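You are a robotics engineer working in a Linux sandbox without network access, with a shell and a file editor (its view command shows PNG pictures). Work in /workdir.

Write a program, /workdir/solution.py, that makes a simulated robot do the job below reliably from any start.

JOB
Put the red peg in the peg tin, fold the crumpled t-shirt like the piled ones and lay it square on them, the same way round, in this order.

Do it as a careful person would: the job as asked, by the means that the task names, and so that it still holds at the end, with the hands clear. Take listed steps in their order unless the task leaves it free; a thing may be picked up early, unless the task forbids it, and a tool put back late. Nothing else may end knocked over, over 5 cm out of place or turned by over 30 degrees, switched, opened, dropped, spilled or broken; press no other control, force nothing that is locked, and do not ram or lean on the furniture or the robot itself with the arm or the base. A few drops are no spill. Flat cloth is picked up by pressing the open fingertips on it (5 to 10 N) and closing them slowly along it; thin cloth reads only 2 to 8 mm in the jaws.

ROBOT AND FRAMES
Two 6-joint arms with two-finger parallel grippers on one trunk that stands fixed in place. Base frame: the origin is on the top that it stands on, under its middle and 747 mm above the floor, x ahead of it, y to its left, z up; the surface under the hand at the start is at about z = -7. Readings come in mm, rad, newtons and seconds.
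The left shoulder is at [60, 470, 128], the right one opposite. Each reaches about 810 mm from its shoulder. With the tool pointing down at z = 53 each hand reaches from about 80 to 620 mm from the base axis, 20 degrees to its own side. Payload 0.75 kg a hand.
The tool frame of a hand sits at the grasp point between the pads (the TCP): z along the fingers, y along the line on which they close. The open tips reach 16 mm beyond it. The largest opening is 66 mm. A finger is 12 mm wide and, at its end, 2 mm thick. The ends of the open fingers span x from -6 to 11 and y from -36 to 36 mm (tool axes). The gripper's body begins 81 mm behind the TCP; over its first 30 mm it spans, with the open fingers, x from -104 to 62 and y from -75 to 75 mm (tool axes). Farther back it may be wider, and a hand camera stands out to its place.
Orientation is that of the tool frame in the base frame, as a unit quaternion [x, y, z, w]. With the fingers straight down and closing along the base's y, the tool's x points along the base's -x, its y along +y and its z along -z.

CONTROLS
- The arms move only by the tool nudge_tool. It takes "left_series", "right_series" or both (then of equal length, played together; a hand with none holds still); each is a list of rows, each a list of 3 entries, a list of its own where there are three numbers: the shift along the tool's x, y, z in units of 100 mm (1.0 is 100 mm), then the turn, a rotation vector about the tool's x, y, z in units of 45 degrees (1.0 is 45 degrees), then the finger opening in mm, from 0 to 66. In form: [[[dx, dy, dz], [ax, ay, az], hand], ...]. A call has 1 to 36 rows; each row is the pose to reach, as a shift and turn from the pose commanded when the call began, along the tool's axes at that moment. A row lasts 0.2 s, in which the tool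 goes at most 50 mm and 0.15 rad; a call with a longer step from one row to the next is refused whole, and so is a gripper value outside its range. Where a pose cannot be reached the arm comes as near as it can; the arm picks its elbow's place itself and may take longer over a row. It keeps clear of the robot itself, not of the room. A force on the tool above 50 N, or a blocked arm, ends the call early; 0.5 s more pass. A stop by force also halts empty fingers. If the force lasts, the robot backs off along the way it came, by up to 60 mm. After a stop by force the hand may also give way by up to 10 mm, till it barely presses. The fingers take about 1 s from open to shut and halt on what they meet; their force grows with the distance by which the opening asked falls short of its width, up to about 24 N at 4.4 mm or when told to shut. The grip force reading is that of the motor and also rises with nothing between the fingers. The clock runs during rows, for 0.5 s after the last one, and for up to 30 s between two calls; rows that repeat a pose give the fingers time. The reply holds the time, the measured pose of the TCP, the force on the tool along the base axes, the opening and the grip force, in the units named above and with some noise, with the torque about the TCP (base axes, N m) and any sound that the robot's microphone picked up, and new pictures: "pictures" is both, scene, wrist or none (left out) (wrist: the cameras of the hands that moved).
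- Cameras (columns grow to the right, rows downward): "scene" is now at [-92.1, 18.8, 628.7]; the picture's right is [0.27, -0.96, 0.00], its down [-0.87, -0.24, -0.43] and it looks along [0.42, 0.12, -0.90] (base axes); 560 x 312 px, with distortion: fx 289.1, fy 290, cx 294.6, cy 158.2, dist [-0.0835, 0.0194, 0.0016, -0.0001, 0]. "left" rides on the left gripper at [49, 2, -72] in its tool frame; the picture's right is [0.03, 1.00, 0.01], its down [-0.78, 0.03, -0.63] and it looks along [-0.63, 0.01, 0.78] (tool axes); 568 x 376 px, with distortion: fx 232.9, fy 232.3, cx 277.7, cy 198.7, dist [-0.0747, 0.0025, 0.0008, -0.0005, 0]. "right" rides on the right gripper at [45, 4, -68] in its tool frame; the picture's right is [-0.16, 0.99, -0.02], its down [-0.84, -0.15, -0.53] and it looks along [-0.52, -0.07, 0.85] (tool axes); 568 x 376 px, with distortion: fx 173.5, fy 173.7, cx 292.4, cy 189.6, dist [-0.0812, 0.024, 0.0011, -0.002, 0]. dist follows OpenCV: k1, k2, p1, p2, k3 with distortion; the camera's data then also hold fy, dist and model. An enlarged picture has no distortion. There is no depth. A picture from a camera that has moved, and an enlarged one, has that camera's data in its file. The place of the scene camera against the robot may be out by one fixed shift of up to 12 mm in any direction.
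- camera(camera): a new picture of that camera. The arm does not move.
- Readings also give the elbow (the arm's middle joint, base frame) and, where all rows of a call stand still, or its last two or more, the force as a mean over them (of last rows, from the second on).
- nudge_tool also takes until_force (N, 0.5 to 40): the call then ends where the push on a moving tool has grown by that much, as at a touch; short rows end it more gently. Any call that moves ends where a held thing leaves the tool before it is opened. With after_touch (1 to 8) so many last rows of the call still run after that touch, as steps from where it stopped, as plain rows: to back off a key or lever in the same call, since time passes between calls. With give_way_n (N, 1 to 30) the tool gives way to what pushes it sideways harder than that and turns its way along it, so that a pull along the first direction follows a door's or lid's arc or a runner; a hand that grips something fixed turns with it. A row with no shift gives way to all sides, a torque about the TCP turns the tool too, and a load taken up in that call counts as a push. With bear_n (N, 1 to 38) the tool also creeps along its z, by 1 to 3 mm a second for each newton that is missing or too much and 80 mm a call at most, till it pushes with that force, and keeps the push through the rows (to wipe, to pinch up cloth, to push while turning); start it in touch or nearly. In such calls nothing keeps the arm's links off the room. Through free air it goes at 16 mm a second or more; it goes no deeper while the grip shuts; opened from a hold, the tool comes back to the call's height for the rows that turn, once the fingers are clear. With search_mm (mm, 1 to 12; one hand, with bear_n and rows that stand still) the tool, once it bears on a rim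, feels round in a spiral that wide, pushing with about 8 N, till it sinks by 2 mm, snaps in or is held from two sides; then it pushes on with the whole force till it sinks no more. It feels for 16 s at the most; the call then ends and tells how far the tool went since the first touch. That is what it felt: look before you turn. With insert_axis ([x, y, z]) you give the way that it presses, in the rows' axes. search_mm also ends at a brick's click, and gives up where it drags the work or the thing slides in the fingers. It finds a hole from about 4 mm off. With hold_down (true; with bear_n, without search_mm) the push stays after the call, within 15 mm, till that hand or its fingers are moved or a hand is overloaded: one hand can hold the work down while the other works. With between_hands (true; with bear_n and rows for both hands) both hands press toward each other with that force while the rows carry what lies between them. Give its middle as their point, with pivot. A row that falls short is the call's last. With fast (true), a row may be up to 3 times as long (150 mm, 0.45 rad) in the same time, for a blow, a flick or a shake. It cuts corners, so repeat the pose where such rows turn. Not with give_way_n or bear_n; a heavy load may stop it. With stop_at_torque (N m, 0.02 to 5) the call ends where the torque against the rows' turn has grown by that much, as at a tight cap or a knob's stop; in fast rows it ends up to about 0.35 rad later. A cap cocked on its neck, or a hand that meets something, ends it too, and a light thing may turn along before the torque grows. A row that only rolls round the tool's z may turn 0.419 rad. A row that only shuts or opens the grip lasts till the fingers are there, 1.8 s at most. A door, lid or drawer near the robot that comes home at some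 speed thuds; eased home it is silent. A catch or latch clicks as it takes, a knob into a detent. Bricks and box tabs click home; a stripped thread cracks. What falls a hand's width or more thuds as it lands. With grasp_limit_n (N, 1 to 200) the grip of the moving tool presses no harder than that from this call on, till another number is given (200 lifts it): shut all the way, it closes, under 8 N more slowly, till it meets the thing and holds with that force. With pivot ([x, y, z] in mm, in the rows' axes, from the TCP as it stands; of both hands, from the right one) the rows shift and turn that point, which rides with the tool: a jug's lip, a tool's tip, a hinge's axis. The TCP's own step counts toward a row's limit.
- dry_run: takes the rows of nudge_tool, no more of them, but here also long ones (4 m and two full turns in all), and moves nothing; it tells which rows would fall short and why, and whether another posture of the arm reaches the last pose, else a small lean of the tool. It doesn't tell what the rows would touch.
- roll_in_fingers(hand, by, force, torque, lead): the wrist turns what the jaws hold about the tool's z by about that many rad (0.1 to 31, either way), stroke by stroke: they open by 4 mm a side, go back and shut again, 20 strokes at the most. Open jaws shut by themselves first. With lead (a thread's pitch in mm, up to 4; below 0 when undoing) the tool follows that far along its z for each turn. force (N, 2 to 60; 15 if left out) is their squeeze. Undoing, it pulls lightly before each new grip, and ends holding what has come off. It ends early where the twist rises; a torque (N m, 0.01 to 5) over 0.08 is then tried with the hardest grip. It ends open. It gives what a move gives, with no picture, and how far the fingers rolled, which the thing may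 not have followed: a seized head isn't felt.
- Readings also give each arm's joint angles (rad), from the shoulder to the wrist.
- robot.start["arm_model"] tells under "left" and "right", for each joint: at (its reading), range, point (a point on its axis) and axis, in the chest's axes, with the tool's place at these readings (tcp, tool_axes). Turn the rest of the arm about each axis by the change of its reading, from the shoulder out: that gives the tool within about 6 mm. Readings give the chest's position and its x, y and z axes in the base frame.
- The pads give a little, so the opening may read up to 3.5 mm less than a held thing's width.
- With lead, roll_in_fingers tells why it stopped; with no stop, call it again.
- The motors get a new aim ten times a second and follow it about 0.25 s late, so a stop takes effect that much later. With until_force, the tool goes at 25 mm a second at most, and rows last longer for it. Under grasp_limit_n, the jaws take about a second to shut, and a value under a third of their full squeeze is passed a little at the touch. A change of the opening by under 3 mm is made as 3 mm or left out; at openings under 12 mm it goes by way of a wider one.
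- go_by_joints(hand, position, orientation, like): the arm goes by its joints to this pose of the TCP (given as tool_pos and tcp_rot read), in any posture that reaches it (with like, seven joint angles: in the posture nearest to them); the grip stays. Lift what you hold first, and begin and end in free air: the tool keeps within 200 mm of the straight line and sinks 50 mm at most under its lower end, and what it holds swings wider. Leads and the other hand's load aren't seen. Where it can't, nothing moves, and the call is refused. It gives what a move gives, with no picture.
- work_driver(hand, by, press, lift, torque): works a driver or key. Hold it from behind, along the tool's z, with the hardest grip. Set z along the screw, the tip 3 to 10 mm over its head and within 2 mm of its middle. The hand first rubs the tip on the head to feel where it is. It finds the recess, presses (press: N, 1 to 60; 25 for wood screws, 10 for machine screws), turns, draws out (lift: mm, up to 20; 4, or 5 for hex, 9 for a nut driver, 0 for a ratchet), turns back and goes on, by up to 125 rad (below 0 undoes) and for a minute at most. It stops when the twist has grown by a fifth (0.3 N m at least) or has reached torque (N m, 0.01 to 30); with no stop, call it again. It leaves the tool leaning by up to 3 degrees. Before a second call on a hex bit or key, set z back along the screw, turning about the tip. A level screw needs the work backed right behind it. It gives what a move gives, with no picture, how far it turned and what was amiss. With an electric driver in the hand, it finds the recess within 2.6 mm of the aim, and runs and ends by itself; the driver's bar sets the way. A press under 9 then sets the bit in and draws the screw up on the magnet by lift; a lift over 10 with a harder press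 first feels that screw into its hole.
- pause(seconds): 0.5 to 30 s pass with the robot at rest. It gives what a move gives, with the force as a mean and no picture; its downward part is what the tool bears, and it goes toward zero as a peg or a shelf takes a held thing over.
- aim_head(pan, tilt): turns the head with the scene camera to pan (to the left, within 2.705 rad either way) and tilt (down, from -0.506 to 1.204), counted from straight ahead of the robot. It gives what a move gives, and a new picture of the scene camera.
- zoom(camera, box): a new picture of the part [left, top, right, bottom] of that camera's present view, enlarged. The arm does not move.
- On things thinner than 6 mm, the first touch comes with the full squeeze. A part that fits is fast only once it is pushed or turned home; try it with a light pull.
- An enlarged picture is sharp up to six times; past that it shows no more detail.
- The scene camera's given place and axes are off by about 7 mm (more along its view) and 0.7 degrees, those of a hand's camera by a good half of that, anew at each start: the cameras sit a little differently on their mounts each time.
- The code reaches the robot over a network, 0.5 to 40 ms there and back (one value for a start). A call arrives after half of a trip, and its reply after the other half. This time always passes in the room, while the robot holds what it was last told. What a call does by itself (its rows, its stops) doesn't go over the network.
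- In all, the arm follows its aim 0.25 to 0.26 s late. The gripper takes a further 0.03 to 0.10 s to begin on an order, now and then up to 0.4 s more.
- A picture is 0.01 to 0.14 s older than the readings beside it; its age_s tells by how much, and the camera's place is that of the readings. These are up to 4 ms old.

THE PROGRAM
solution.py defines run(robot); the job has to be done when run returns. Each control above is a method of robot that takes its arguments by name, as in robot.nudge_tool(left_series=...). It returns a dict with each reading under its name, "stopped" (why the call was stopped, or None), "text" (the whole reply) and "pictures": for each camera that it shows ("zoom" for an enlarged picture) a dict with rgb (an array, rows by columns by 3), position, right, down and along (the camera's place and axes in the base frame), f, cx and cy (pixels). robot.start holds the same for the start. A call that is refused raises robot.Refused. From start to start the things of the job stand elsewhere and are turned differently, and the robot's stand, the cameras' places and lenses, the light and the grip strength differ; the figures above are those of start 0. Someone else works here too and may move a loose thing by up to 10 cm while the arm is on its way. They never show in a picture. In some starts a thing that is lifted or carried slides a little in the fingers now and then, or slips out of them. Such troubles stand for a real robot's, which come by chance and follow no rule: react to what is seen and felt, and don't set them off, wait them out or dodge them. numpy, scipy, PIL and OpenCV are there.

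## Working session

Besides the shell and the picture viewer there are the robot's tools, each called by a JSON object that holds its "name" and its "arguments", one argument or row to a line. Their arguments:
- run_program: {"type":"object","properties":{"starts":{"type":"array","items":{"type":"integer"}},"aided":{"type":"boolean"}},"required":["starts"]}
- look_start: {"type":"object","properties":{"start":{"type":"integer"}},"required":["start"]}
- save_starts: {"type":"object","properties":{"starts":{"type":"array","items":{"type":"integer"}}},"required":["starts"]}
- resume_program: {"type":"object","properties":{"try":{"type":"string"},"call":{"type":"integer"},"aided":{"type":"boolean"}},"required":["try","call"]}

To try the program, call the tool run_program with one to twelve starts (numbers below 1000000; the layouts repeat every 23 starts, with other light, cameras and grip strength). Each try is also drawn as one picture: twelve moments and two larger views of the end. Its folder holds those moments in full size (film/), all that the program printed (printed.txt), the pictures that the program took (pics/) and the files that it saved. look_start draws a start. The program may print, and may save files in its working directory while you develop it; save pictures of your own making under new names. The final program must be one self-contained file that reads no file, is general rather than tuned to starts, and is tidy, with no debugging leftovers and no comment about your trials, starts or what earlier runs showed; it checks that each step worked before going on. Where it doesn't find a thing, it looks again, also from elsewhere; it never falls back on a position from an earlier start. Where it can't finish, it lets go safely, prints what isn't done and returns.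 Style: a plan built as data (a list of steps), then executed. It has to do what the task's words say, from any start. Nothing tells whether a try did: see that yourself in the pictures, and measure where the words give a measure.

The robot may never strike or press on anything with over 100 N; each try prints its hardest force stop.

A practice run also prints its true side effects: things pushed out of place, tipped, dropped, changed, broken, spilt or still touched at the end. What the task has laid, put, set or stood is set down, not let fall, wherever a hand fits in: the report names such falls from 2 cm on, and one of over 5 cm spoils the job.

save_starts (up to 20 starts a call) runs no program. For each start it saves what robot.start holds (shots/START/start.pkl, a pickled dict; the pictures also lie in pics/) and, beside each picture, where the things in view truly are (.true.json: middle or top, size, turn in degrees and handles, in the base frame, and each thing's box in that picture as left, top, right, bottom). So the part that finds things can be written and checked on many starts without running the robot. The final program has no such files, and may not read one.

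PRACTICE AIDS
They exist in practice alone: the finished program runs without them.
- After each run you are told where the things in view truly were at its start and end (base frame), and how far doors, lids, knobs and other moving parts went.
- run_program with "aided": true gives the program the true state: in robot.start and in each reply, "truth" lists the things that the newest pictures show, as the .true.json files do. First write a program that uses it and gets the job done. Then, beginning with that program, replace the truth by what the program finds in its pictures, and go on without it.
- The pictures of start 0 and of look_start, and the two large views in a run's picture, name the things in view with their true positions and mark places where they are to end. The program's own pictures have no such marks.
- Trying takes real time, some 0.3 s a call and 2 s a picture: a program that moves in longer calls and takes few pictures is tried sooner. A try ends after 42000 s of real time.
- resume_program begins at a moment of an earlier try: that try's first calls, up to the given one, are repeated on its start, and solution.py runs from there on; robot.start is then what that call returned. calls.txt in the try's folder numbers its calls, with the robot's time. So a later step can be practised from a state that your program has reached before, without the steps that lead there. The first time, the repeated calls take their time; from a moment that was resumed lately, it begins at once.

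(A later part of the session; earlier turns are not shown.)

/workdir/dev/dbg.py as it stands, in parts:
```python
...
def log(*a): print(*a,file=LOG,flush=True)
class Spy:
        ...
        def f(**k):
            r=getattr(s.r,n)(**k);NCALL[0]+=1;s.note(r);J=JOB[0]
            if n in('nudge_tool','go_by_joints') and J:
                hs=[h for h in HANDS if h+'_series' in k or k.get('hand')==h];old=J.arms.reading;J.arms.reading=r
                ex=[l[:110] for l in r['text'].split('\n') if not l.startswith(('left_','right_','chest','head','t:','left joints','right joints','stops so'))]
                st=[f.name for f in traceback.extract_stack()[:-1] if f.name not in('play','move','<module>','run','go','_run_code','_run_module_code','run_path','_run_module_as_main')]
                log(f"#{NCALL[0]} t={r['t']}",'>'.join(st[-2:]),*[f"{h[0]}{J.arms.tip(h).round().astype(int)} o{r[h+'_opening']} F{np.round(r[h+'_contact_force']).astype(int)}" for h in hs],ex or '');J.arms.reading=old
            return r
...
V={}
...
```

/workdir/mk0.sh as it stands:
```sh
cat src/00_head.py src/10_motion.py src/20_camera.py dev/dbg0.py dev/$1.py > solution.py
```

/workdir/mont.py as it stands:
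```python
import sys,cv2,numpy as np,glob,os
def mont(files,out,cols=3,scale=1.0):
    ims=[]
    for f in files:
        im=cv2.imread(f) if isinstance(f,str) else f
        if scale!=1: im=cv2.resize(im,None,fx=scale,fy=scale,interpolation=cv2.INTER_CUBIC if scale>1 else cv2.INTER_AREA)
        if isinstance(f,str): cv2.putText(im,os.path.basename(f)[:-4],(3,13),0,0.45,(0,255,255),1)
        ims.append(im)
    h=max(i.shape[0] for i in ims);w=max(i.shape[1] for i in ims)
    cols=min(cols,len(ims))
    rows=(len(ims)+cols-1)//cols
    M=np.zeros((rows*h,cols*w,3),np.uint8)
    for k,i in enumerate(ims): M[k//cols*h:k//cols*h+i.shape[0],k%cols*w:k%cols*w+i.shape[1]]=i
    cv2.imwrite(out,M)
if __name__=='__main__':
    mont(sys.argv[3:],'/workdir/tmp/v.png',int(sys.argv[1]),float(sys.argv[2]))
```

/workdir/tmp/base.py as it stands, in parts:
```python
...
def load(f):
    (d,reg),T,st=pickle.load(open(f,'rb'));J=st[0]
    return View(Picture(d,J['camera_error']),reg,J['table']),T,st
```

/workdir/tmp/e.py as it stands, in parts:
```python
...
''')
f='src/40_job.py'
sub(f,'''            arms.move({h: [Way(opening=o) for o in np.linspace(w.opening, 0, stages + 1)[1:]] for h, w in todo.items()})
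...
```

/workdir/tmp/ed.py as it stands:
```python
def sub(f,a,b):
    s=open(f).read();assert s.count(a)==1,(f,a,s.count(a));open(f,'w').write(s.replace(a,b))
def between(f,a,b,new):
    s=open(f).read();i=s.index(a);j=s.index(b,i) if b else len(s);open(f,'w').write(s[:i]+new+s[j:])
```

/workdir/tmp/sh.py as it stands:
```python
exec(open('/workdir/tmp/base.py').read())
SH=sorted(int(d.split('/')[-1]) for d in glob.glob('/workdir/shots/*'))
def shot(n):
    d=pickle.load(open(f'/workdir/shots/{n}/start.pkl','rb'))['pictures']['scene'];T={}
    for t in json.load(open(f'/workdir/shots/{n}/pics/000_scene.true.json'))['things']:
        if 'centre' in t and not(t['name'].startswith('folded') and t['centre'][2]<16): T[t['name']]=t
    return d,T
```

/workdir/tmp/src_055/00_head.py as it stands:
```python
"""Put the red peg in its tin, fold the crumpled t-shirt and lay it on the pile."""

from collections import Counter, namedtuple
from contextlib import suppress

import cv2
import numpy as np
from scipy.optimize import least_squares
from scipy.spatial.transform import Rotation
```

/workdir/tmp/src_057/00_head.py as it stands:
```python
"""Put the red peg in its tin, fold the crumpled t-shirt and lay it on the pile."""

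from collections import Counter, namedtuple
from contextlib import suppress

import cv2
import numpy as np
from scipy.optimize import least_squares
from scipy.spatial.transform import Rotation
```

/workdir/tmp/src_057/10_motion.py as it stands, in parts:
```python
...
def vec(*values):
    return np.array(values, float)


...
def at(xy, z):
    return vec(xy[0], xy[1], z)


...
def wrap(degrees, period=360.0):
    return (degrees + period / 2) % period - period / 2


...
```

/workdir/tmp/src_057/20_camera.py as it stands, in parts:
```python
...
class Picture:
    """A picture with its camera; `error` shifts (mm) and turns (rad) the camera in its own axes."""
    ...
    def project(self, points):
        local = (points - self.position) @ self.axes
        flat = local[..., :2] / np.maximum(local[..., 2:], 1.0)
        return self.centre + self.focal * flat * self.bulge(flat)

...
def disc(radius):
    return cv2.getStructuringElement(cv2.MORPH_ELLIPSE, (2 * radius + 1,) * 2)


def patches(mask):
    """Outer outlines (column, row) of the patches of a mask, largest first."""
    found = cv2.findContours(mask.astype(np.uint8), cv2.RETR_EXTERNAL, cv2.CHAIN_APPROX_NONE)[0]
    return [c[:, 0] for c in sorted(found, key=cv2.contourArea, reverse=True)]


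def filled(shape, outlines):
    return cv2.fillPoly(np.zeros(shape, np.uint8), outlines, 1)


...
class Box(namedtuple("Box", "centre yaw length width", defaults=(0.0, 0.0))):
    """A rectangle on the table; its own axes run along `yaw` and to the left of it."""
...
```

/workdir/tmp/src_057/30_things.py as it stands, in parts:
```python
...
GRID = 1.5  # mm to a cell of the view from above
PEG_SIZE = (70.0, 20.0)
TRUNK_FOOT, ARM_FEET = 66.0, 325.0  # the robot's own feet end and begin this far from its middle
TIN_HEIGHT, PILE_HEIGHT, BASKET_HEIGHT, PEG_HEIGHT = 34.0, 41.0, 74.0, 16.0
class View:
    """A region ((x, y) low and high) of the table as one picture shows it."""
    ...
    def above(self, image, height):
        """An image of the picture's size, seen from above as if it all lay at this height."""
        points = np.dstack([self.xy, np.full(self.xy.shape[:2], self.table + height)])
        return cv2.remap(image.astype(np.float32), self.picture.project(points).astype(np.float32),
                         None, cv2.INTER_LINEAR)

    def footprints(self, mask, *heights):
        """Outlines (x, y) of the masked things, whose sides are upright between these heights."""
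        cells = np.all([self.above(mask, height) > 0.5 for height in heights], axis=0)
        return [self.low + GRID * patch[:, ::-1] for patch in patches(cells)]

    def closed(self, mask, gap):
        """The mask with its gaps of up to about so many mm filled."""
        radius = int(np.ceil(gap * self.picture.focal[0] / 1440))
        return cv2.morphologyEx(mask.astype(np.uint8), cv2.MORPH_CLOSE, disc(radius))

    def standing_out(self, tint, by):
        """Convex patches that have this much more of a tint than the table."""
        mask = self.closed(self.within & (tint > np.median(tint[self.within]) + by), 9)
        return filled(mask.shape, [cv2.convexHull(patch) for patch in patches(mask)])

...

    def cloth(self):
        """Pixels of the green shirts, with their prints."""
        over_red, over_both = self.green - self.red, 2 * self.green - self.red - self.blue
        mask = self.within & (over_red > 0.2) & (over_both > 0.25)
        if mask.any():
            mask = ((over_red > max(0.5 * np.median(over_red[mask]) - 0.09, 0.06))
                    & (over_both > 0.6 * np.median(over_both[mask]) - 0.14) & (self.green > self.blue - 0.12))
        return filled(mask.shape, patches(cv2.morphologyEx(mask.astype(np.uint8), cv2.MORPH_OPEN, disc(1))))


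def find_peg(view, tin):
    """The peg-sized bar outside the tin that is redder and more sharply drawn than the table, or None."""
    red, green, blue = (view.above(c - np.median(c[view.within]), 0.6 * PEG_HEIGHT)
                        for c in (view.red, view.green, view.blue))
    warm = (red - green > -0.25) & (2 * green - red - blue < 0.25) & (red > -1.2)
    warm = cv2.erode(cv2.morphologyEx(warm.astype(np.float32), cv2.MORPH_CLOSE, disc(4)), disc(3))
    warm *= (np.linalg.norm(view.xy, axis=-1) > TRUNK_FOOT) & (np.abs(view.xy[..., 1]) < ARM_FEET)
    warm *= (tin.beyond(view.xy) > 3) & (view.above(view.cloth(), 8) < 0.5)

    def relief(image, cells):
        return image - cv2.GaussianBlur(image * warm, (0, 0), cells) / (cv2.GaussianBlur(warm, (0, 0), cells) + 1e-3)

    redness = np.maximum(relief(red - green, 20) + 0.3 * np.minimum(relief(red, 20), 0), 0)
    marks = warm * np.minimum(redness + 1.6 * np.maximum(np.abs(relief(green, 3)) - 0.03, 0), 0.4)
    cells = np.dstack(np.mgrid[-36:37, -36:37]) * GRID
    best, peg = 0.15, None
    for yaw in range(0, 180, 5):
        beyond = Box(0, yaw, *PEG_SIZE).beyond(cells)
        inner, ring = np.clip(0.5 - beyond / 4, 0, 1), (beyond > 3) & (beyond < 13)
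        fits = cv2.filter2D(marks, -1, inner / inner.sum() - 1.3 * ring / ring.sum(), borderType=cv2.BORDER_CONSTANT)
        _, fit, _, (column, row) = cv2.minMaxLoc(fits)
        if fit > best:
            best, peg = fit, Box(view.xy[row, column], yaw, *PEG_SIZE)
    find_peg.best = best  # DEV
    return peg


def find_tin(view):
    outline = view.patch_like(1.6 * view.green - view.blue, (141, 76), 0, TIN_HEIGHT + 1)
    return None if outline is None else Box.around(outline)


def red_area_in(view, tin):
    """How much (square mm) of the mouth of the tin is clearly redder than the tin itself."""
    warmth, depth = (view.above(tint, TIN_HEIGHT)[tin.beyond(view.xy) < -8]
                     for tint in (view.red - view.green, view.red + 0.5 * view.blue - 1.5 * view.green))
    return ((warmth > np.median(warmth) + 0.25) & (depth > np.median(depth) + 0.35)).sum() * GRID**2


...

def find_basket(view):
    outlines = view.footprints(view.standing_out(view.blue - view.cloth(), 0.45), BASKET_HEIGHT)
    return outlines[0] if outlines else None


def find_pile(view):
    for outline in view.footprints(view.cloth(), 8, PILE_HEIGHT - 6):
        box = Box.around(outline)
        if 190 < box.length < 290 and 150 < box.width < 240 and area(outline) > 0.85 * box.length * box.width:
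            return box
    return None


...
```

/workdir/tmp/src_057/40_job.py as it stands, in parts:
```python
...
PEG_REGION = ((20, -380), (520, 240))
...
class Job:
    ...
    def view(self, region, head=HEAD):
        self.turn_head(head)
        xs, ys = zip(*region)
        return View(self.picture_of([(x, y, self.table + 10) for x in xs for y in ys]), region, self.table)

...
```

View /workdir/runs/057_start533/film.png

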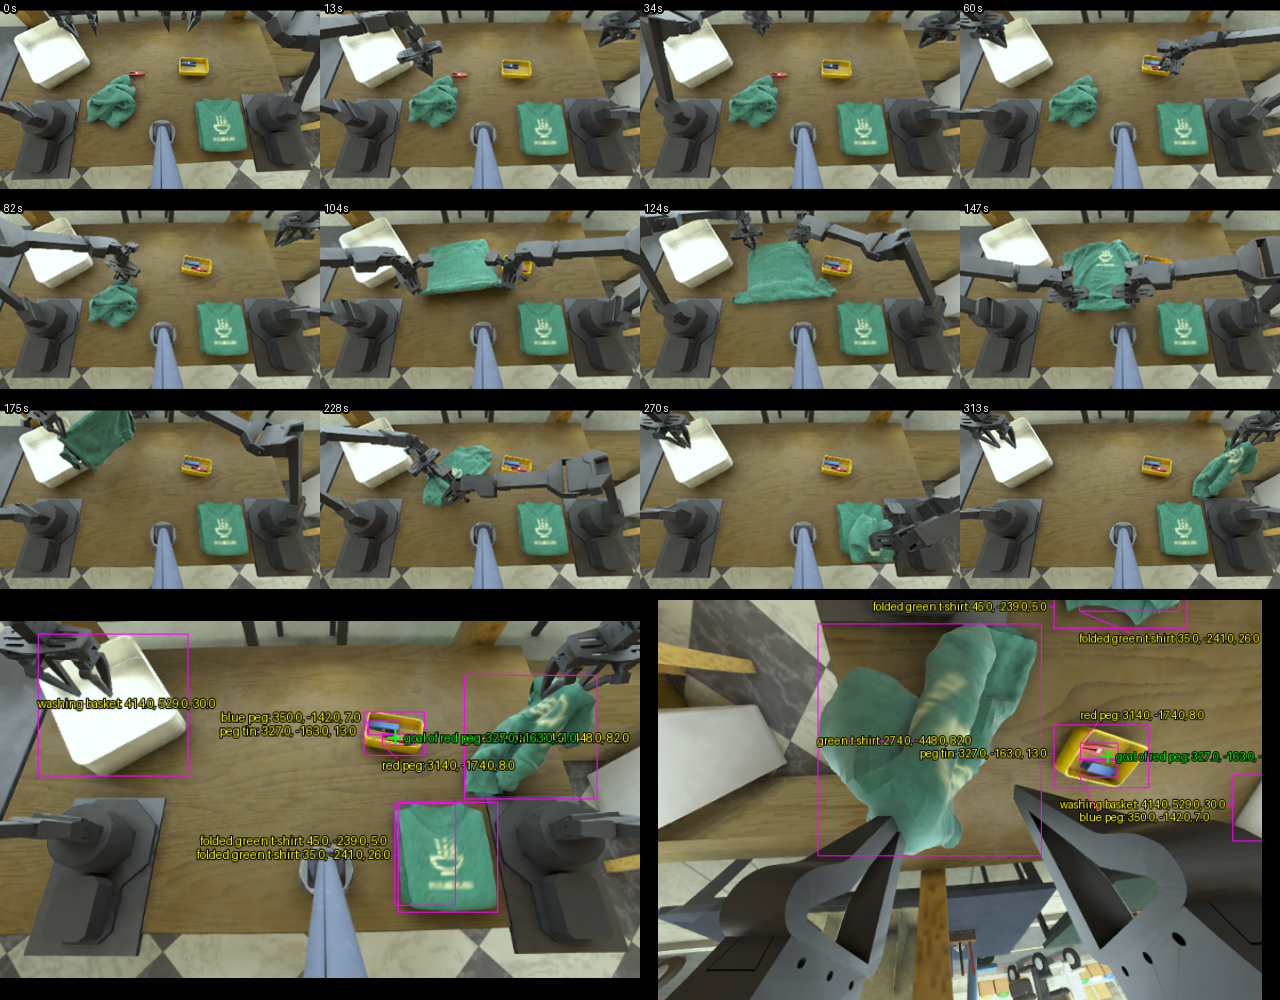

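```bash
cd /workdir && python3 -c "
import cv2,numpy as np
ims=[cv2.imread(f'runs/057_start530/pics/{n}_zoom.png') for n in ('028','043','044','100')]
print([i.shape for i in ims])
ims=[cv2.resize(i,(640,357)) for i in ims]
cv2.imwrite('tmp/v.png',np.vstack([np.hstack(ims[:2]),np.hstack(ims[2:])]))"; cat tmp/base.py; ls tmp/*.py | tr '\n' ' '; grep -l find_tin tmp/*.py; cat runs/057_start530/pics/028_zoom.json | head -50 | tr -d ' \n'
```

```text
[(312, 560, 3), (312, 560, 3), (312, 560, 3), (312, 560, 3)]
import sys,glob,pickle,os,json
sys.path[:0]=['/workdir']
import mont
for f in sorted(glob.glob('/workdir/src/*.py')): exec(compile(open(f).read(),f,'exec'))
np.set_printoptions(precision=1,suppress=True,linewidth=200)
def load(f):
    (d,reg),T,st=pickle.load(open(f,'rb'));J=st[0]
    return View(Picture(d,J['camera_error']),reg,J['table']),T,st
tmp/a.py tmp/base.py tmp/c.py tmp/c2.py tmp/c3.py tmp/e.py tmp/ed.py tmp/k.py tmp/m1.py tmp/mock.py tmp/p.py tmp/s1.py tmp/s2.py tmp/sh.py tmp/st.py tmp/t1.py tmp/t10.py tmp/t11.py tmp/t12.py tmp/t13.py tmp/t14.py tmp/t15.py tmp/t16.py tmp/t2.py tmp/t20.py tmp/t21.py tmp/t22.py tmp/t23.py tmp/t24.py tmp/t25.py tmp/t26.py tmp/t27.py tmp/t3.py tmp/t4.py tmp/t5.py tmp/t6.py tmp/t7.py tmp/t8.py tmp/t9.py tmp/tab.py tmp/v1.py tmp/v2.py tmp/v3.py tmp/v4.py tmp/v5.py tmp/t12.py
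tmp/t9.py
tmp/v3.py
tmp/v4.py
{"position":[-96.0,-0.1,623.9],"right":[-0.001,-1.0,0.0],"down":[-0.9289,0.001,-0.3702],"along":[0.3702,-0.0004,-0.9289],"f":491.5,"cx":216.4,"cy":215.7,"age_s":0.036}
```

View /workdir/tmp/v.png

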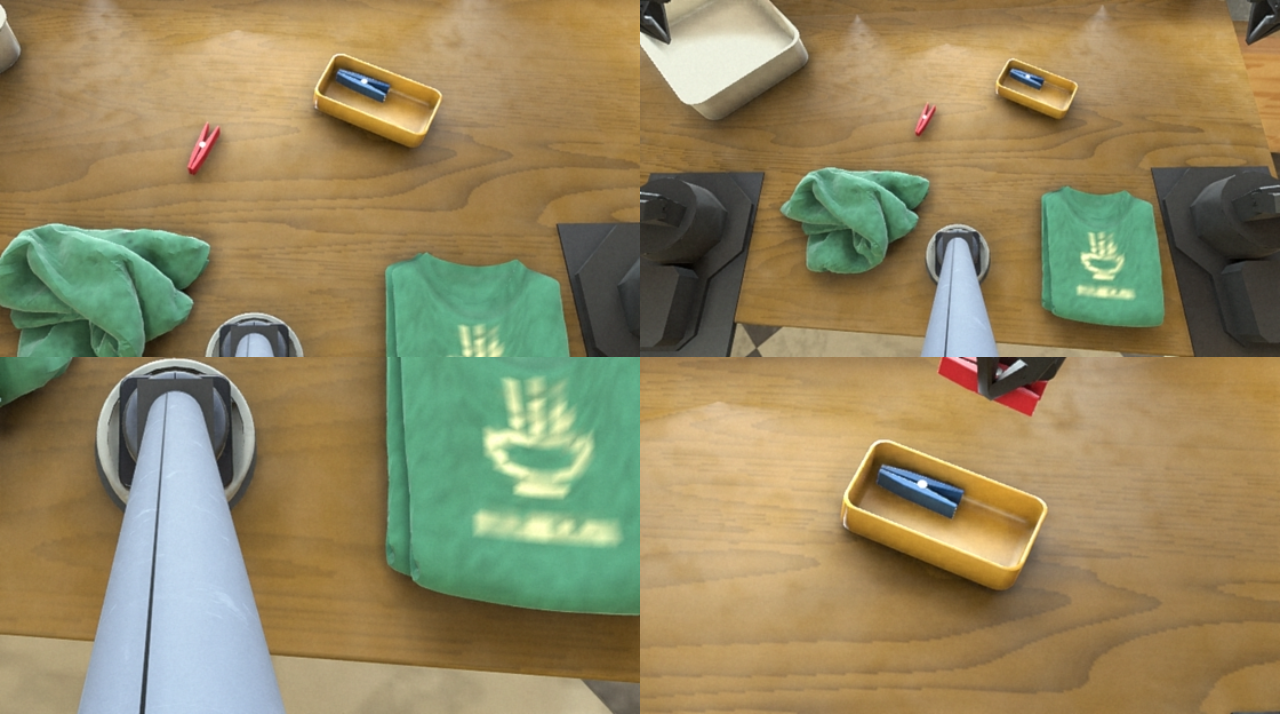

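```bash
cd /workdir && cat tmp/t12.py; ls runs/057_start530 shots/340 shots/340/pics; ls -d runs/0{4,5}* | wc -l; cat shots/340/pics/*scene.true.json | tr -d ' \n' | cut -c1-1500
```

```text
exec(open('/workdir/tmp/sh.py').read())
def pic(f):
    d=json.load(open(f[:-3]+'json'));d={k:(np.array(v) if isinstance(v,list) else v) for k,v in d.items()};d['rgb']=cv2.imread(f)[:,:,::-1];return d
ims=[];ims2=[]
for d in sorted(glob.glob('runs/04[13]_start*')):
    fs=sorted(glob.glob(d+'/pics/*_zoom.png'))[10:16]
    v=View(Picture(pic(fs[0])),PEG_REGION,-5);tin=find_tin(v);peg=find_peg(v,tin);b0=find_peg.best
    v=View(Picture(pic(fs[1])),around(tin.centre,110),-5);r0=red_area_in(v,tin)
    if '246' in d: print(246,b0,r0,peg);continue
    v=View(Picture(pic(fs[3])),around(peg.centre,150),-5);p2=find_peg(v,tin);b1=find_peg.best
    im=v.picture.rgb[:,:,::-1].copy()
    if p2: cv2.polylines(im,[v.picture.project(np.c_[p2.outline,[5]*4]).astype('int32')],True,(255,255,0))
    ims.append(im[:,100:460])
    fs=sorted(glob.glob(d+'/pics/*_zoom.png'))[15:17]
    v=View(Picture(pic(fs[0])),PEG_REGION,-5);tin=find_tin(v);p3=find_peg(v,tin);b2=find_peg.best
    v=View(Picture(pic(fs[1])),around(tin.centre,110),-5);r1=red_area_in(v,tin)
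    print(d[5:],'%.2f %.2f %.2f'%(b0,b1,b2),r0,r1,p3 and p3.centre)
mont.mont(ims,'tmp/v.png',6,0.6)
runs/057_start530:
calls.txt
film
film.png
log.txt
pics
printed.txt
solution.py

shots/340:
pics
start.pkl

shots/340/pics:
000_left.json
000_left.png
000_left.true.json
000_right.json
000_right.png
000_right.true.json
000_scene.json
000_scene.png
000_scene.true.json
143
{"time_s":0.0,"things":[{"name":"redpeg","centre":[118.0,27.0,-1.0],"size":[73.0,19.0,16.0],"yaw":6.0,"tilt":0,"foot_top_z":[-9.0,7.0],"box":[285,172,296,202]},{"name":"pegtin","top":[384.0,-84.0,-5.0],"size":[129.0,64.0],"yaw":-76.0},{"name":"greent-shirt","centre":[117.0,213.0,16.0],"corners":[[15.0,270.0,-4.0],[40.0,149.0,22.0],[195.0,104.0,-2.0],[172.0,313.0,-2.0]],"top_z":64.0,"own_corners":[[133.0,203.0,-8.0],[111.0,266.0,-8.0],[97.0,306.0,-4.0],[167.0,128.0,-9.0]],"lies_open":0.24,"neck":[140.0,326.0,-8.0],"box":[173,132,272,204]},{"name":"bluepeg","centre":[396.0,-55.0,3.0],"size":[73.0,19.0,16.0],"yaw":-76.0,"tilt":0,"foot_top_z":[-5.0,11.0],"box":[331,105,357,114]},{"name":"pegtin","centre":[384.0,-84.0,9.0],"size":[142.0,75.0,36.0],"yaw":-76.0,"tilt":0,"foot_top_z":[-9.0,27.0],"box":[328,98,380,128]},{"name":"washingbasket","centre":[455.0,585.0,26.0],"size":[316.0,249.0,71.0],"yaw":-23.0,"tilt":0,"foot_top_z":[-9.0,62.0],"box":[90,-6,216,90]},{"name":"foldedgreent-shirt","centre":[61.0,-244.0,22.0],"size":[189.0,229.0,21.0],"yaw":-88.0,"tilt":0,"foot_top_z":[11.0,32.0],"box":[353,192,438,305]},{"name":"foldedgreent-shirt","centre":[71.0,-240.0,1.0],"size":[189.0,229.0,21.0],"yaw":-91.0,"tilt":0,"foot_top_z":[-12.0,13.0],"box":[346,191,377,278]}]}
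```

```bash
cd /workdir && cat tmp/sh.py; cat > tmp/t30.py <<'E'
exec(open('/workdir/tmp/base.py').read())
def pic(f):
    d=json.load(open(f[:-3]+'json'));d={k:(np.array(v) if isinstance(v,list) else v) for k,v in d.items()};d['rgb']=cv2.imread(f)[:,:,::-1];return d
D=[]
for d in sorted(glob.glob('runs/0[45]*_start*')):
    ks=sorted(glob.glob(d+'/k_01*'));fs=sorted(glob.glob(d+'/pics/*_zoom.png'))
    if '057_start530' in d:
        D.append((d[5:],pic(fs[8]),np.zeros(6),-3,dict(centre=[337,-160],yaw=-117,size=[141,76])));continue
    if not ks or len(fs)<9: continue
    try: _,T,st=pickle.load(open(ks[0],'rb'))
    except Exception as e: continue
    P=[p for p in map(pic,fs[8:24]) if 440<p['f']<560 and 190<p['cx']<245]
    if not P or 'peg tin' not in T: print('skip',d);continue
    for p in (P[0],P[-1]): D.append((d[5:],p,st[0]['camera_error'],st[0]['table'],T['peg tin']))
pickle.dump(D,open('tmp/tins.pkl','wb'));print(len(D));print(np.percentile([t[4]['size'] for t in D if len(t[4]['size'])==3],[0,10,50,90,100],axis=0));print(np.percentile([t[4]['centre'][:2] for t in D],[0,10,50,90,100],axis=0))
E
python3 tmp/t30.py
```

```text
exec(open('/workdir/tmp/base.py').read())
SH=sorted(int(d.split('/')[-1]) for d in glob.glob('/workdir/shots/*'))
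def shot(n):
    d=pickle.load(open(f'/workdir/shots/{n}/start.pkl','rb'))['pictures']['scene'];T={}
    for t in json.load(open(f'/workdir/shots/{n}/pics/000_scene.true.json'))['things']:
        if 'centre' in t and not(t['name'].startswith('folded') and t['centre'][2]<16): T[t['name']]=t
    return d,T
skip runs/056_start483
skip runs/056_start487
skip runs/056_start488
skip runs/056_start489
skip runs/056_start490
skip runs/056_start510
skip runs/056_start511
skip runs/056_start513
skip runs/056_start519
skip runs/056_start520
263
[[129.  69.  32.]
 [133.  70.  33.]
 [142.  75.  35.]
 [149.  80.  37.]
 [151.  81.  37.]]
[[ 231. -278.]
 [ 236. -248.]
 [ 318. -196.]
 [ 361. -132.]
 [ 385.  -84.]]
```

```bash
cd /workdir && cat > tmp/t31.py <<'E'
exec(open('/workdir/tmp/sh.py').read())
import time
from multiprocessing import Pool
cv2.setNumThreads(1)
TIN_SIZE=(139.0,73.0)
def rim_marks(view):
    light = cv2.morphologyEx(view.above(view.green, TIN_HEIGHT), cv2.MORPH_TOPHAT, disc(4))
    yellow = view.above(np.minimum(view.green - view.blue - 0.2, view.red - view.green + 0.05), TIN_HEIGHT) > 0
    return np.clip((light - 0.08) / 0.1, 0, 1) * yellow
def find_tin2(view):
    marks=rim_marks(view)
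    wide = cv2.dilate(marks, disc(1))
    cells = np.dstack(np.mgrid[-62:63, -62:63]) * GRID
    best,tin=0,None
    for scale in (0.95,1,1.05):
      for yaw in range(0, 180, 3):
        box=Box(0, yaw, *scale*vec(*TIN_SIZE))
        beyond = box.beyond(cells)
        rim,ring=np.clip(2-np.abs(beyond),0,None),(beyond>7)&(beyond<13)
        fits = cv2.filter2D(wide, -1, rim / rim.sum() - ring / ring.sum(), borderType=cv2.BORDER_CONSTANT)
        if EX is not None: fits[np.linalg.norm(view.xy-EX,axis=-1)<150]=0
        _, fit, _, (column, row) = cv2.minMaxLoc(fits)
        if fit > best: best, tin = fit, box._replace(centre=view.xy[row, column])
    return best,tin
D=pickle.load(open('tmp/tins.pkl','rb'))
def one(k):
    global EX
    n,p,err,tab,T=D[k];v=View(Picture(p,err),PEG_REGION,tab);EX=None;t0=time.time();b,t=find_tin2(v);dt=time.time()-t0;EX=t.centre;b2,_=find_tin2(v);o=find_tin(v)
    return n,b,b2,*(t.centre-T['centre'][:2]),wrap(t.yaw-T['yaw'],180),t.length-T['size'][0],*((o.centre-T['centre'][:2]) if o else (99,99)),dt
if __name__=='__main__':
    print(set(tuple(shot(n)[1]['folded green t-shirt']['size']) for n in SH))
    with Pool(os.cpu_count()) as P: R=P.map(one,range(len(D)))
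    A=np.array([r[1:] for r in R]);np.set_printoptions(precision=2);print(np.percentile(A,[0,2,10,50,90,98,100],axis=0))
    for r in R:
        if r[1]<0.6 or np.abs(r[3:6]).max()>8 or np.abs(r[7:9]).max()>10: print(r[0],np.array(r[1:]))
E
nproc; time python3 tmp/t31.py
```

```text
2Traceback (most recent call last):
  File "/workdir/tmp/t31.py", line 31, in <module>
    print(set(tuple(shot(n)[1]['folded green t-shirt']['size']) for n in SH))
          ~~~^^^^^^^^^^^^^^^^^^^^^^^^^^^^^^^^^^^^^^^^^^^^^^^^^^^^^^^^^^^^^^^
  File "/workdir/tmp/t31.py", line 31, in <genexpr>
    print(set(tuple(shot(n)[1]['folded green t-shirt']['size']) for n in SH))
                    ~~~~~~~~~~^^^^^^^^^^^^^^^^^^^^^^^^
KeyError: 'folded green t-shirt'

real	0m0.637s
user	0m0.593s
sys	0m0.163s
```

```bash
cd /workdir && sed -i "s/print(set(tuple(shot(n)\[1\]\['folded green t-shirt'\]\['size'\]) for n in SH))/print(set(tuple(t['size']) for n in SH for k,t in shot(n)[1].items() if k.startswith('folded')))/" tmp/t31.py && time python3 tmp/t31.py
```

```text
{(189.0, 229.0, 21.0)}
[[  0.57   0.01  -8.5  -10.5   -3.   -17.95 -10.17 -11.03   1.03]
 [  0.64   0.04  -1.38  -8.    -2.   -16.95  -0.35  -9.36   1.05]
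 [  0.72   0.06   2.    -5.    -2.   -10.95   2.42  -5.39   1.07]
 [  0.86   0.1    5.5    0.5    1.    -3.95   6.16  -1.02   1.12]
 [  0.94   0.17  10.     5.     1.8    3.05   8.63   3.54   1.23]
 [  0.95   0.2   12.     8.5    4.76   9.76  11.55   6.     1.29]
 [  0.99   0.23  17.5   16.     9.    10.95  99.    99.     1.41]]
040_start17 [  0.75   0.18  13.5   -4.5   -1.   -16.95   9.45   2.67   1.1 ]
040_start19 [ 0.85  0.1   8.5   5.5  -1.   -8.    6.82  5.16  1.07]
040_start19 [ 0.95  0.1   8.5   5.5  -1.   -8.    6.92  5.27  1.08]
040_start4 [ 0.64  0.2   9.   -6.5   1.   -0.95  3.75 -7.25  1.1 ]
040_start5 [ 0.92  0.07  9.5   3.5   1.    3.05 12.14  0.93  1.1 ]
041_start17 [  0.76   0.17   9.    -3.5    1.   -16.95   5.92   3.5    1.18]
041_start17 [  0.77   0.15   9.    -3.5    1.   -16.95   5.76   3.5    1.16]
041_start4 [ 0.64  0.19 10.   -6.5   1.   -0.95  5.29 -5.82  1.13]
041_start5 [ 0.88  0.08  4.5  10.5   0.    3.05  6.98  8.26  1.12]
042_start17 [  0.75   0.18  10.5   -3.5    1.   -16.95   6.32   3.98   1.15]
042_start17 [  0.77   0.14   9.    -3.5    1.   -16.95   6.28   3.99   1.18]
042_start18 [ 0.92  0.06 11.   -0.5   1.   -3.   11.58 -2.62  1.12]
042_start18 [ 0.91  0.07 11.   -0.5   1.   -3.   11.56 -2.51  1.26]
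042_start4 [ 0.65  0.19  9.   -6.5   1.   -0.95  2.25 -6.5   1.26]
042_start5 [0.87 0.07 4.5  8.5  0.   3.05 6.75 6.51 1.12]
042_start5 [0.92 0.07 4.5  8.5  0.   3.05 7.92 5.85 1.33]
043_start233 [ 0.82  0.03  5.5  15.5   8.   -6.95  4.89 14.23  1.08]
043_start244 [ 0.9   0.11 17.5   5.5   8.   -5.95 11.23  5.28  1.05]
043_start245 [ 0.73  0.15  9.    8.5   0.   10.95  6.98 -0.58  1.22]
043_start245 [ 0.73  0.09 10.5   8.5   0.   10.95  8.63 -0.88  1.05]
043_start247 [  0.73   0.14  10.5   -5.     1.   -16.95   6.94   2.4    1.09]
043_start247 [  0.73   0.15  10.5   -5.     1.   -16.95   6.66   2.33   1.07]
049_start246 [ 0.83  0.1   9.5  -3.5   3.   -0.95 10.08 -4.81  1.14]
049_start309 [ 0.57  0.14  8.5   0.5   1.   -5.05  9.41 -0.19  1.25]
049_start309 [ 0.73  0.12  8.5   0.5   1.   -5.05  9.1  -0.02  1.25]
049_start310 [ 0.87  0.06 10.5  -4.5   1.   -3.95 10.73 -5.28  1.17]
049_start336 [ 0.87  0.14 11.    6.5   8.   -5.95  9.92  5.17  1.16]
049_start362 [  0.79   0.17  12.    -5.     1.   -16.95   8.07   3.09   1.12]
049_start362 [  0.78   0.17  12.    -5.     1.   -16.95   8.32   3.25   1.11]
049_start389 [  0.72   0.14   1.5  -10.    -1.   -17.95   3.41  -1.98   1.25]
050_start246 [ 0.84  0.1  11.5  -3.5   0.   -0.95 11.78 -4.73  1.12]
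050_start362 [  0.79   0.17  12.    -5.     1.   -16.95   8.07   3.09   1.05]
050_start362 [  0.79   0.17  12.    -5.     1.   -16.95   8.32   3.14   1.04]
050_start389 [  0.73   0.14   1.   -10.5   -1.   -17.95   1.22  -1.24   1.12]
050_start479 [ 0.86  0.11 10.    4.   -1.   -8.    7.98  4.24  1.23]
050_start479 [ 0.94  0.09  8.5   5.5  -1.   -8.    8.06  4.13  1.23]
051_start362 [  0.79   0.17  12.    -5.     1.   -16.95   8.63   2.87   1.11]
051_start362 [  0.78   0.17  12.    -5.     1.   -16.95   8.81   2.75   1.12]
051_start379 [ 0.72  0.06 -0.5  -9.    1.   -3.95 -0.55 -8.56  1.12]
051_start500 [  0.78   0.16  10.5   -3.5    1.   -16.95   5.66   3.75   1.16]
051_start500 [  0.78   0.14   3.    16.     1.   -16.95   5.95   4.05   1.09]
052_start487 [  0.82   0.08   3.    -8.     1.     6.     2.19 -10.08   1.13]
052_start519 [ 0.87  0.1  10.5  -1.    1.   -7.   10.02 -3.2   1.08]
052_start520 [ 0.9   0.14 16.    8.    7.   -5.95 16.38  6.04  1.07]
052_start520 [ 0.91  0.08 11.5  -1.    1.   -5.95 11.53 -1.61  1.28]
054_start484 [  0.73   0.15  10.     2.5    1.   -10.     8.2    1.9    1.12]
054_start485 [  0.87   0.12  14.5    3.     1.   -10.95   7.47   1.85   1.16]
054_start493 [ 0.81  0.11  8.5   0.5   1.   -5.05  7.52 -0.74  1.29]
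054_start497 [ 0.73  0.16 11.    4.5   3.   -5.95 11.5   3.55  1.2 ]
054_start498 [ 0.71  0.17 10.    6.    0.   10.95  7.23 -2.33  1.19]
054_start498 [ 0.73  0.16  8.5   6.    0.   10.95  7.15 -2.55  1.18]
055_start507 [  0.76   0.12  10.5    2.5    1.   -10.     8.85   2.2    1.19]
055_start510 [  0.7    0.09   4.5  -10.     1.     6.     3.35 -11.03   1.22]
055_start510 [  0.86   0.1    4.5  -10.     1.     6.     4.41 -10.37   1.08]
057_start530 [ 0.77  0.11 16.   -5.5   0.    4.95 99.   99.    1.15]
057_start533 [  0.68   0.05  -8.5    0.5    9.    -0.95 -10.17   0.6    1.26]
real	6m57.765s
user	13m9.142s
sys	0m18.521s
```

```bash
cd /workdir && python3 - <<'E'
exec(open('tmp/ed.py').read())
import inspect
print(open('tmp/ed.py').read())
E
grep -n 'patch_like\|standing_out' src/*.py
```

```text
def sub(f,a,b):
    s=open(f).read();assert s.count(a)==1,(f,a,s.count(a));open(f,'w').write(s.replace(a,b))
def between(f,a,b,new):
    s=open(f).read();i=s.index(a);j=s.index(b,i) if b else len(s);open(f,'w').write(s[:i]+new+s[j:])

src/30_things.py:37:    def standing_out(self, tint, by):
src/30_things.py:42:    def patch_like(self, tint, size, *heights):
src/30_things.py:48:                 for outline in self.footprints(self.standing_out(tint, by), *heights)[:3]]
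src/30_things.py:90:    outline = view.patch_like(1.6 * view.green - view.blue, (141, 76), 0, TIN_HEIGHT + 1)
src/30_things.py:108:    outlines = view.footprints(view.standing_out(view.blue - view.cloth(), 0.45), BASKET_HEIGHT)
```

```bash
cd /workdir && python3 - <<'E'
exec(open('tmp/ed.py').read())
f='src/30_things.py'
between(f,"    def standing_out(self","    def cloth(self):",'''    def best_box(self, marks, size, pattern, least):
        """The box whose marks best fit a pattern (weight by distance beyond its sides) and end there, or None."""
        cells = np.dstack(np.mgrid[-62:63, -62:63]) * GRID
        best = None
        for yaw in range(0, 180, 5):
            beyond = Box(0, yaw, *size).beyond(cells)
            inner, ring = np.clip(pattern(beyond), 0, 1), (beyond > 3) & (beyond < 13)
            fits = cv2.filter2D(marks, -1, inner / inner.sum() - 1.3 * ring / ring.sum(), borderType=cv2.BORDER_CONSTANT)
            _, fit, _, (column, row) = cv2.minMaxLoc(fits)
            if fit > least:
                least, best = fit, Box(self.xy[row, column], yaw, *size)
        View.best = least  # DEV
        return best

''')
between(f,"    cells = np.dstack(np.mgrid[-36:37","def red_area_in",'''    return view.best_box(marks, PEG_SIZE, lambda beyond: 0.5 - beyond / 4, 0.15)


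def find_tin(view):
    """The box drawn by the thin, bright, yellow rim of the tin, or None."""
    rim = cv2.morphologyEx(view.above(view.green, TIN_HEIGHT), cv2.MORPH_TOPHAT, disc(3))
    rim *= view.above(np.minimum(view.green - view.blue - 0.2, view.red - view.green + 0.05), TIN_HEIGHT) > 0
    marks = cv2.dilate(np.clip(10 * rim - 0.7, 0, 1), disc(2))
    tin = view.best_box(marks, vec(*TIN_SIZE) + 12, lambda beyond: 2 - np.abs(beyond + 6), V.get('tinleast', 0.36))
    if tin is None:
        return None
    near = tin.beyond(view.xy) < 12

    def misfit(x):
        on_line = np.exp(-(Box(x[:2], *x[2:]).beyond(view.xy[near]) / 4) ** 2)
        return -on_line @ np.minimum(rim[near], 0.4)

    x = minimize(misfit, np.r_[tin.centre, tin.yaw, TIN_SIZE], method="L-BFGS-B").x
    return Box(x[:2], *x[2:])


''')
sub(f,"PEG_SIZE = (70.0, 20.0)","PEG_SIZE, TIN_SIZE = (70.0, 20.0), (139.0, 73.0)")
between(f,"def find_basket(view):","def find_pile",'''def find_basket(view):
    """The outline of the largest pale thing, or None."""
    pale = view.blue - view.cloth()
    mask = view.closed(view.within & (pale > np.median(pale[view.within]) + 0.45), 9)
    outlines = view.footprints(filled(mask.shape, [cv2.convexHull(patch) for patch in patches(mask)]), BASKET_HEIGHT)
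    return outlines[0] if outlines else None


''')
sub('src/00_head.py',"import least_squares","import least_squares, minimize")
s=open('src/40_job.py').read().replace('find_peg.best','View.best');open('src/40_job.py','w').write(s)
E
cat > tmp/t31.py <<'E'
exec(open('/workdir/tmp/sh.py').read())
import time
from multiprocessing import Pool
cv2.setNumThreads(1);V={'tinleast':-1}
D=pickle.load(open('tmp/tins.pkl','rb'));D=list({d[0].split('start')[1]:d for d in D}.values())
def one(k):
    n,p,err,tab,T=D[k];v=View(Picture(p,err),PEG_REGION,tab);t0=time.time();t=find_tin(v);b=View.best;dt=time.time()-t0
    p=dict(p);im=p['rgb'].copy();c=v.picture.project(np.array([at(q,z) for q in t._replace(length=165,width=100).outline for z in (-5,35)]))
    m=cv2.fillPoly(np.zeros(im.shape[:2],'uint8'),[cv2.convexHull(c.astype('int32'))],1);p['rgb']=cv2.inpaint(im,m,3,cv2.INPAINT_TELEA)
    find_tin(View(Picture(p,err),PEG_REGION,tab));b2=View.best
    return n,b,b2,*(t.centre-T['centre'][:2]),wrap(t.yaw-T['yaw'],180),t.length-T['size'][0],t.width-T['size'][1],dt
if __name__=='__main__':
    with Pool(os.cpu_count()) as P: R=P.map(one,range(len(D)))
    A=np.array([r[1:] for r in R]);np.set_printoptions(precision=2);print(len(A));print(np.percentile(A,[0,2,10,50,90,98,100],axis=0))
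    for r in R:
        if r[1]<0.6 or np.abs(r[3:8]).max()>10: print(r[0],np.array(r[1:]))
E
time python3 tmp/t31.py
```

```text
86
[[ 0.58  0.   -2.16 -9.24 -1.89 -5.76 -4.52  0.33]
 [ 0.71  0.    1.73 -7.44 -1.69 -4.94 -3.89  0.35]
 [ 0.76  0.    2.98 -3.31 -0.97 -3.83 -3.24  0.39]
 [ 0.91  0.1   5.69  0.34 -0.26 -2.21 -2.4   0.45]
 [ 0.97  0.17  7.96  4.62  0.39 -0.7  -1.46  0.56]
 [ 0.98  0.19 11.29  6.59  0.7   0.43 -1.02  0.7 ]
 [ 0.98  0.19 15.76  7.96  1.31  6.55 -0.68  0.79]]
042_start18 [ 0.96  0.03 11.16 -1.5  -0.15 -0.76 -1.49  0.5 ]
052_start520 [ 0.93  0.09 11.58 -0.96  1.31 -1.63 -1.05  0.43]
054_start497 [ 0.58  0.15  7.95  1.47  0.18 -1.27 -1.44  0.49]
057_start530 [ 0.77  0.1  15.76 -6.89  0.88  6.55 -4.05  0.56]
real	0m56.923s
user	1m47.688s
sys	0m2.456s
```

```bash
cd /workdir && sed -i "s/V.get('tinleast', 0.36)/0.36/" src/30_things.py; cat ev9.py; python3 ev9.py 057 4
```

```text
exec(open('/workdir/tmp/base.py').read());exec(open('/workdir/tmp/st.py').read())
ims=[]
for d in sorted(glob.glob(f'runs/{sys.argv[1]}_start*'),key=lambda d:open(d+'/log.txt').readline()):
    for f in sorted(glob.glob(d+'/k_*_scan.pkl')):
        H,im,T,B=hmap(f);t=np.hstack([im[25:-25,25:-25,::-1],colour(H,40,100)[25:-25,25:-25]]).copy()
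        t=cv2.resize(t,None,fx=.75,fy=.75,interpolation=cv2.INTER_AREA)
        cv2.putText(t,d.split('start')[-1],(3,14),0,.5,(0,255,255));ims.append(t)
mont.mont(ims,'tmp/v.png',int(sys.argv[2]))
```

View /workdir/tmp/v.png

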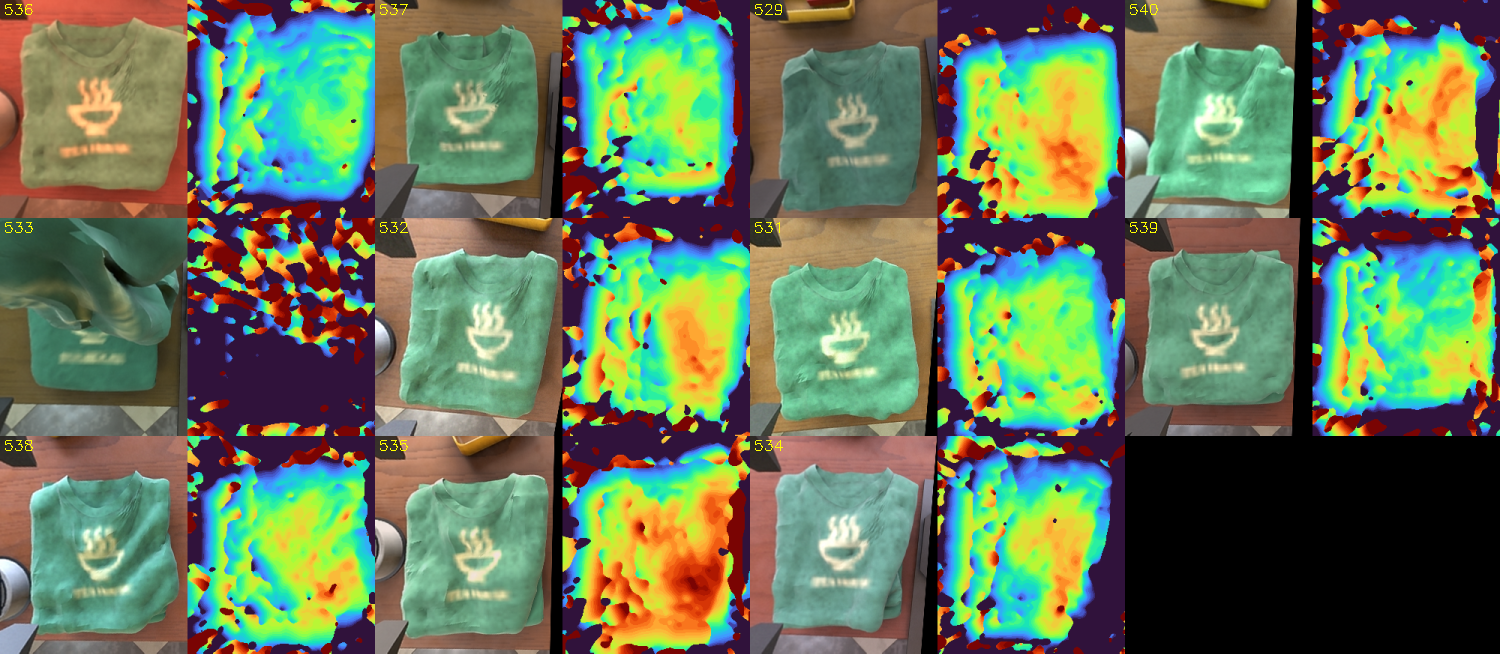

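```bash
cd /workdir && cat > tmp/t32.py <<'E'
import re,glob,numpy as np,sys
np.set_printoptions(precision=2,suppress=True,linewidth=200)
X=[];Y=[];F=[]
for d in sorted(glob.glob(f'runs/{sys.argv[1]}_start*')):
    L=[[float(x) for x in re.findall(r'-?\d+\.?\d*',l)][:6] for l in open(d+'/log.txt') if l.startswith('   drape')]
    L=np.array(L)
    if len(L): F.append(L[0])
    for a,b in zip(L,L[1:]):
        X.append(b[:3]-a[:3]);Y.append(b[3:]-a[3:]);print(d[5:],a[3:],X[-1],Y[-1])
X=np.array(X);Y=np.array(Y);J=np.linalg.lstsq(X,Y,rcond=None)[0].T;print(J);print((Y-X@J.T).std(0));print(np.linalg.inv(J));F=np.array(F);print(F.mean(0),F.std(0))
E
python3 tmp/t32.py '05[457]'
```

```text
054_start483 [-19. -18.   4.] [-28. -27.   4.] [29. 23. -1.]
054_start483 [10.  5.  3.] [15.  7.  3.] [0. 3. 0.]
054_start484 [  4. -34.  -5.] [  6. -32.  -5.] [5. 1. 1.]
054_start484 [  9. -33.  -4.] [ 14. -32.  -4.] [1. 0. 4.]
054_start485 [-14. -13.  -7.] [-21. -19.  -7.] [11. 13.  7.]
054_start486 [-4. -7.  7.] [ -5. -10.   7.] [ 6.  4. -3.]
054_start489 [ -7. -19.   9.] [-11. -28.   9.] [10. 13. -1.]
054_start489 [ 3. -6.  8.] [ 5. -8.  7.] [ 4.  5. -4.]
054_start490 [ -5. -19. -12.] [ -7. -28. -12.] [-2.  2. 13.]
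054_start490 [ -7. -17.   1.] [-11. -25.   1.] [17. 27. -6.]
054_start491 [6. 3. 2.] [10.  4.  2.] [-18.  -4.   2.]
054_start491 [-12.  -1.   4.] [-18.  -1.   4.] [20.  8.  6.]
054_start492 [ -7. -11. -11.] [-11. -16. -11.] [ 1.  2. 12.]
054_start492 [-6. -9.  1.] [ -8. -14.   2.] [8. 7. 5.]
054_start493 [ -2. -13.   2.] [ -3. -20.   2.] [3. 8. 2.]
054_start496 [ 3.  6. -3.] [ 4.  9. -3.] [ -7. -10.   2.]
055_start509 [14.  2. -1.] [21.  4. -1.] [-17. -16.   9.]
055_start509 [ -3. -14.   8.] [ -4. -22.   8.] [  0.  18. -22.]
055_start510 [17. 14. -2.] [26. 21. -2.] [-16. -12.   1.]
055_start511 [ 1. 17.  4.] [ 2. 25.  4.] [ 3.  4. -1.]
055_start511 [ 4. 21.  3.] [ 6. 32.  2.] [-11. -29.   3.]
055_start512 [ -6. -11.  -5.] [-10. -17.  -5.] [1. 6. 5.]
057_start532 [-16. -16.   1.] [-24. -23.   1.] [22. 14.  7.]
057_start534 [  6. -12.  13.] [ 10. -18.  13.] [18. 33. -5.]
057_start534 [24. 21.  8.] [32. 32.  8.] [-13. -29. -11.]
057_start536 [ -4. -12.  -8.] [ -6. -18.  -8.] [ 1. -3.  3.]
057_start536 [ -3. -15.  -5.] [ -5. -22.  -5.] [13. 17. -4.]
057_start537 [16.  8. -4.] [24. 12. -4.] [-17.  -4.   1.]
057_start538 [ -2.   4. -12.] [ -3.   7. -12.] [ 3. -5.  4.]
057_start539 [  1.   3. -14.] [  1.   4. -14.] [-16.   2.  13.]
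057_start539 [-15.   5.  -1.] [-22.   8.  -1.] [17. -6. -2.]
057_start540 [ -4.  -4. -16.] [ -7.  -7. -16.] [-2.  5. 15.]
[[-0.56 -0.19  0.63]
 [-0.25 -0.45  0.51]
 [-0.05  0.01 -0.73]]
[5.99 8.08 4.99]
[[-2.03  0.82 -1.17]
 [ 1.32 -2.8  -0.84]
 [ 0.16 -0.09 -1.29]]
[ 72.   -52.67  10.     0.5   -4.87  -2.63] [ 0.    4.71  0.    8.43 10.86  6.88]
```

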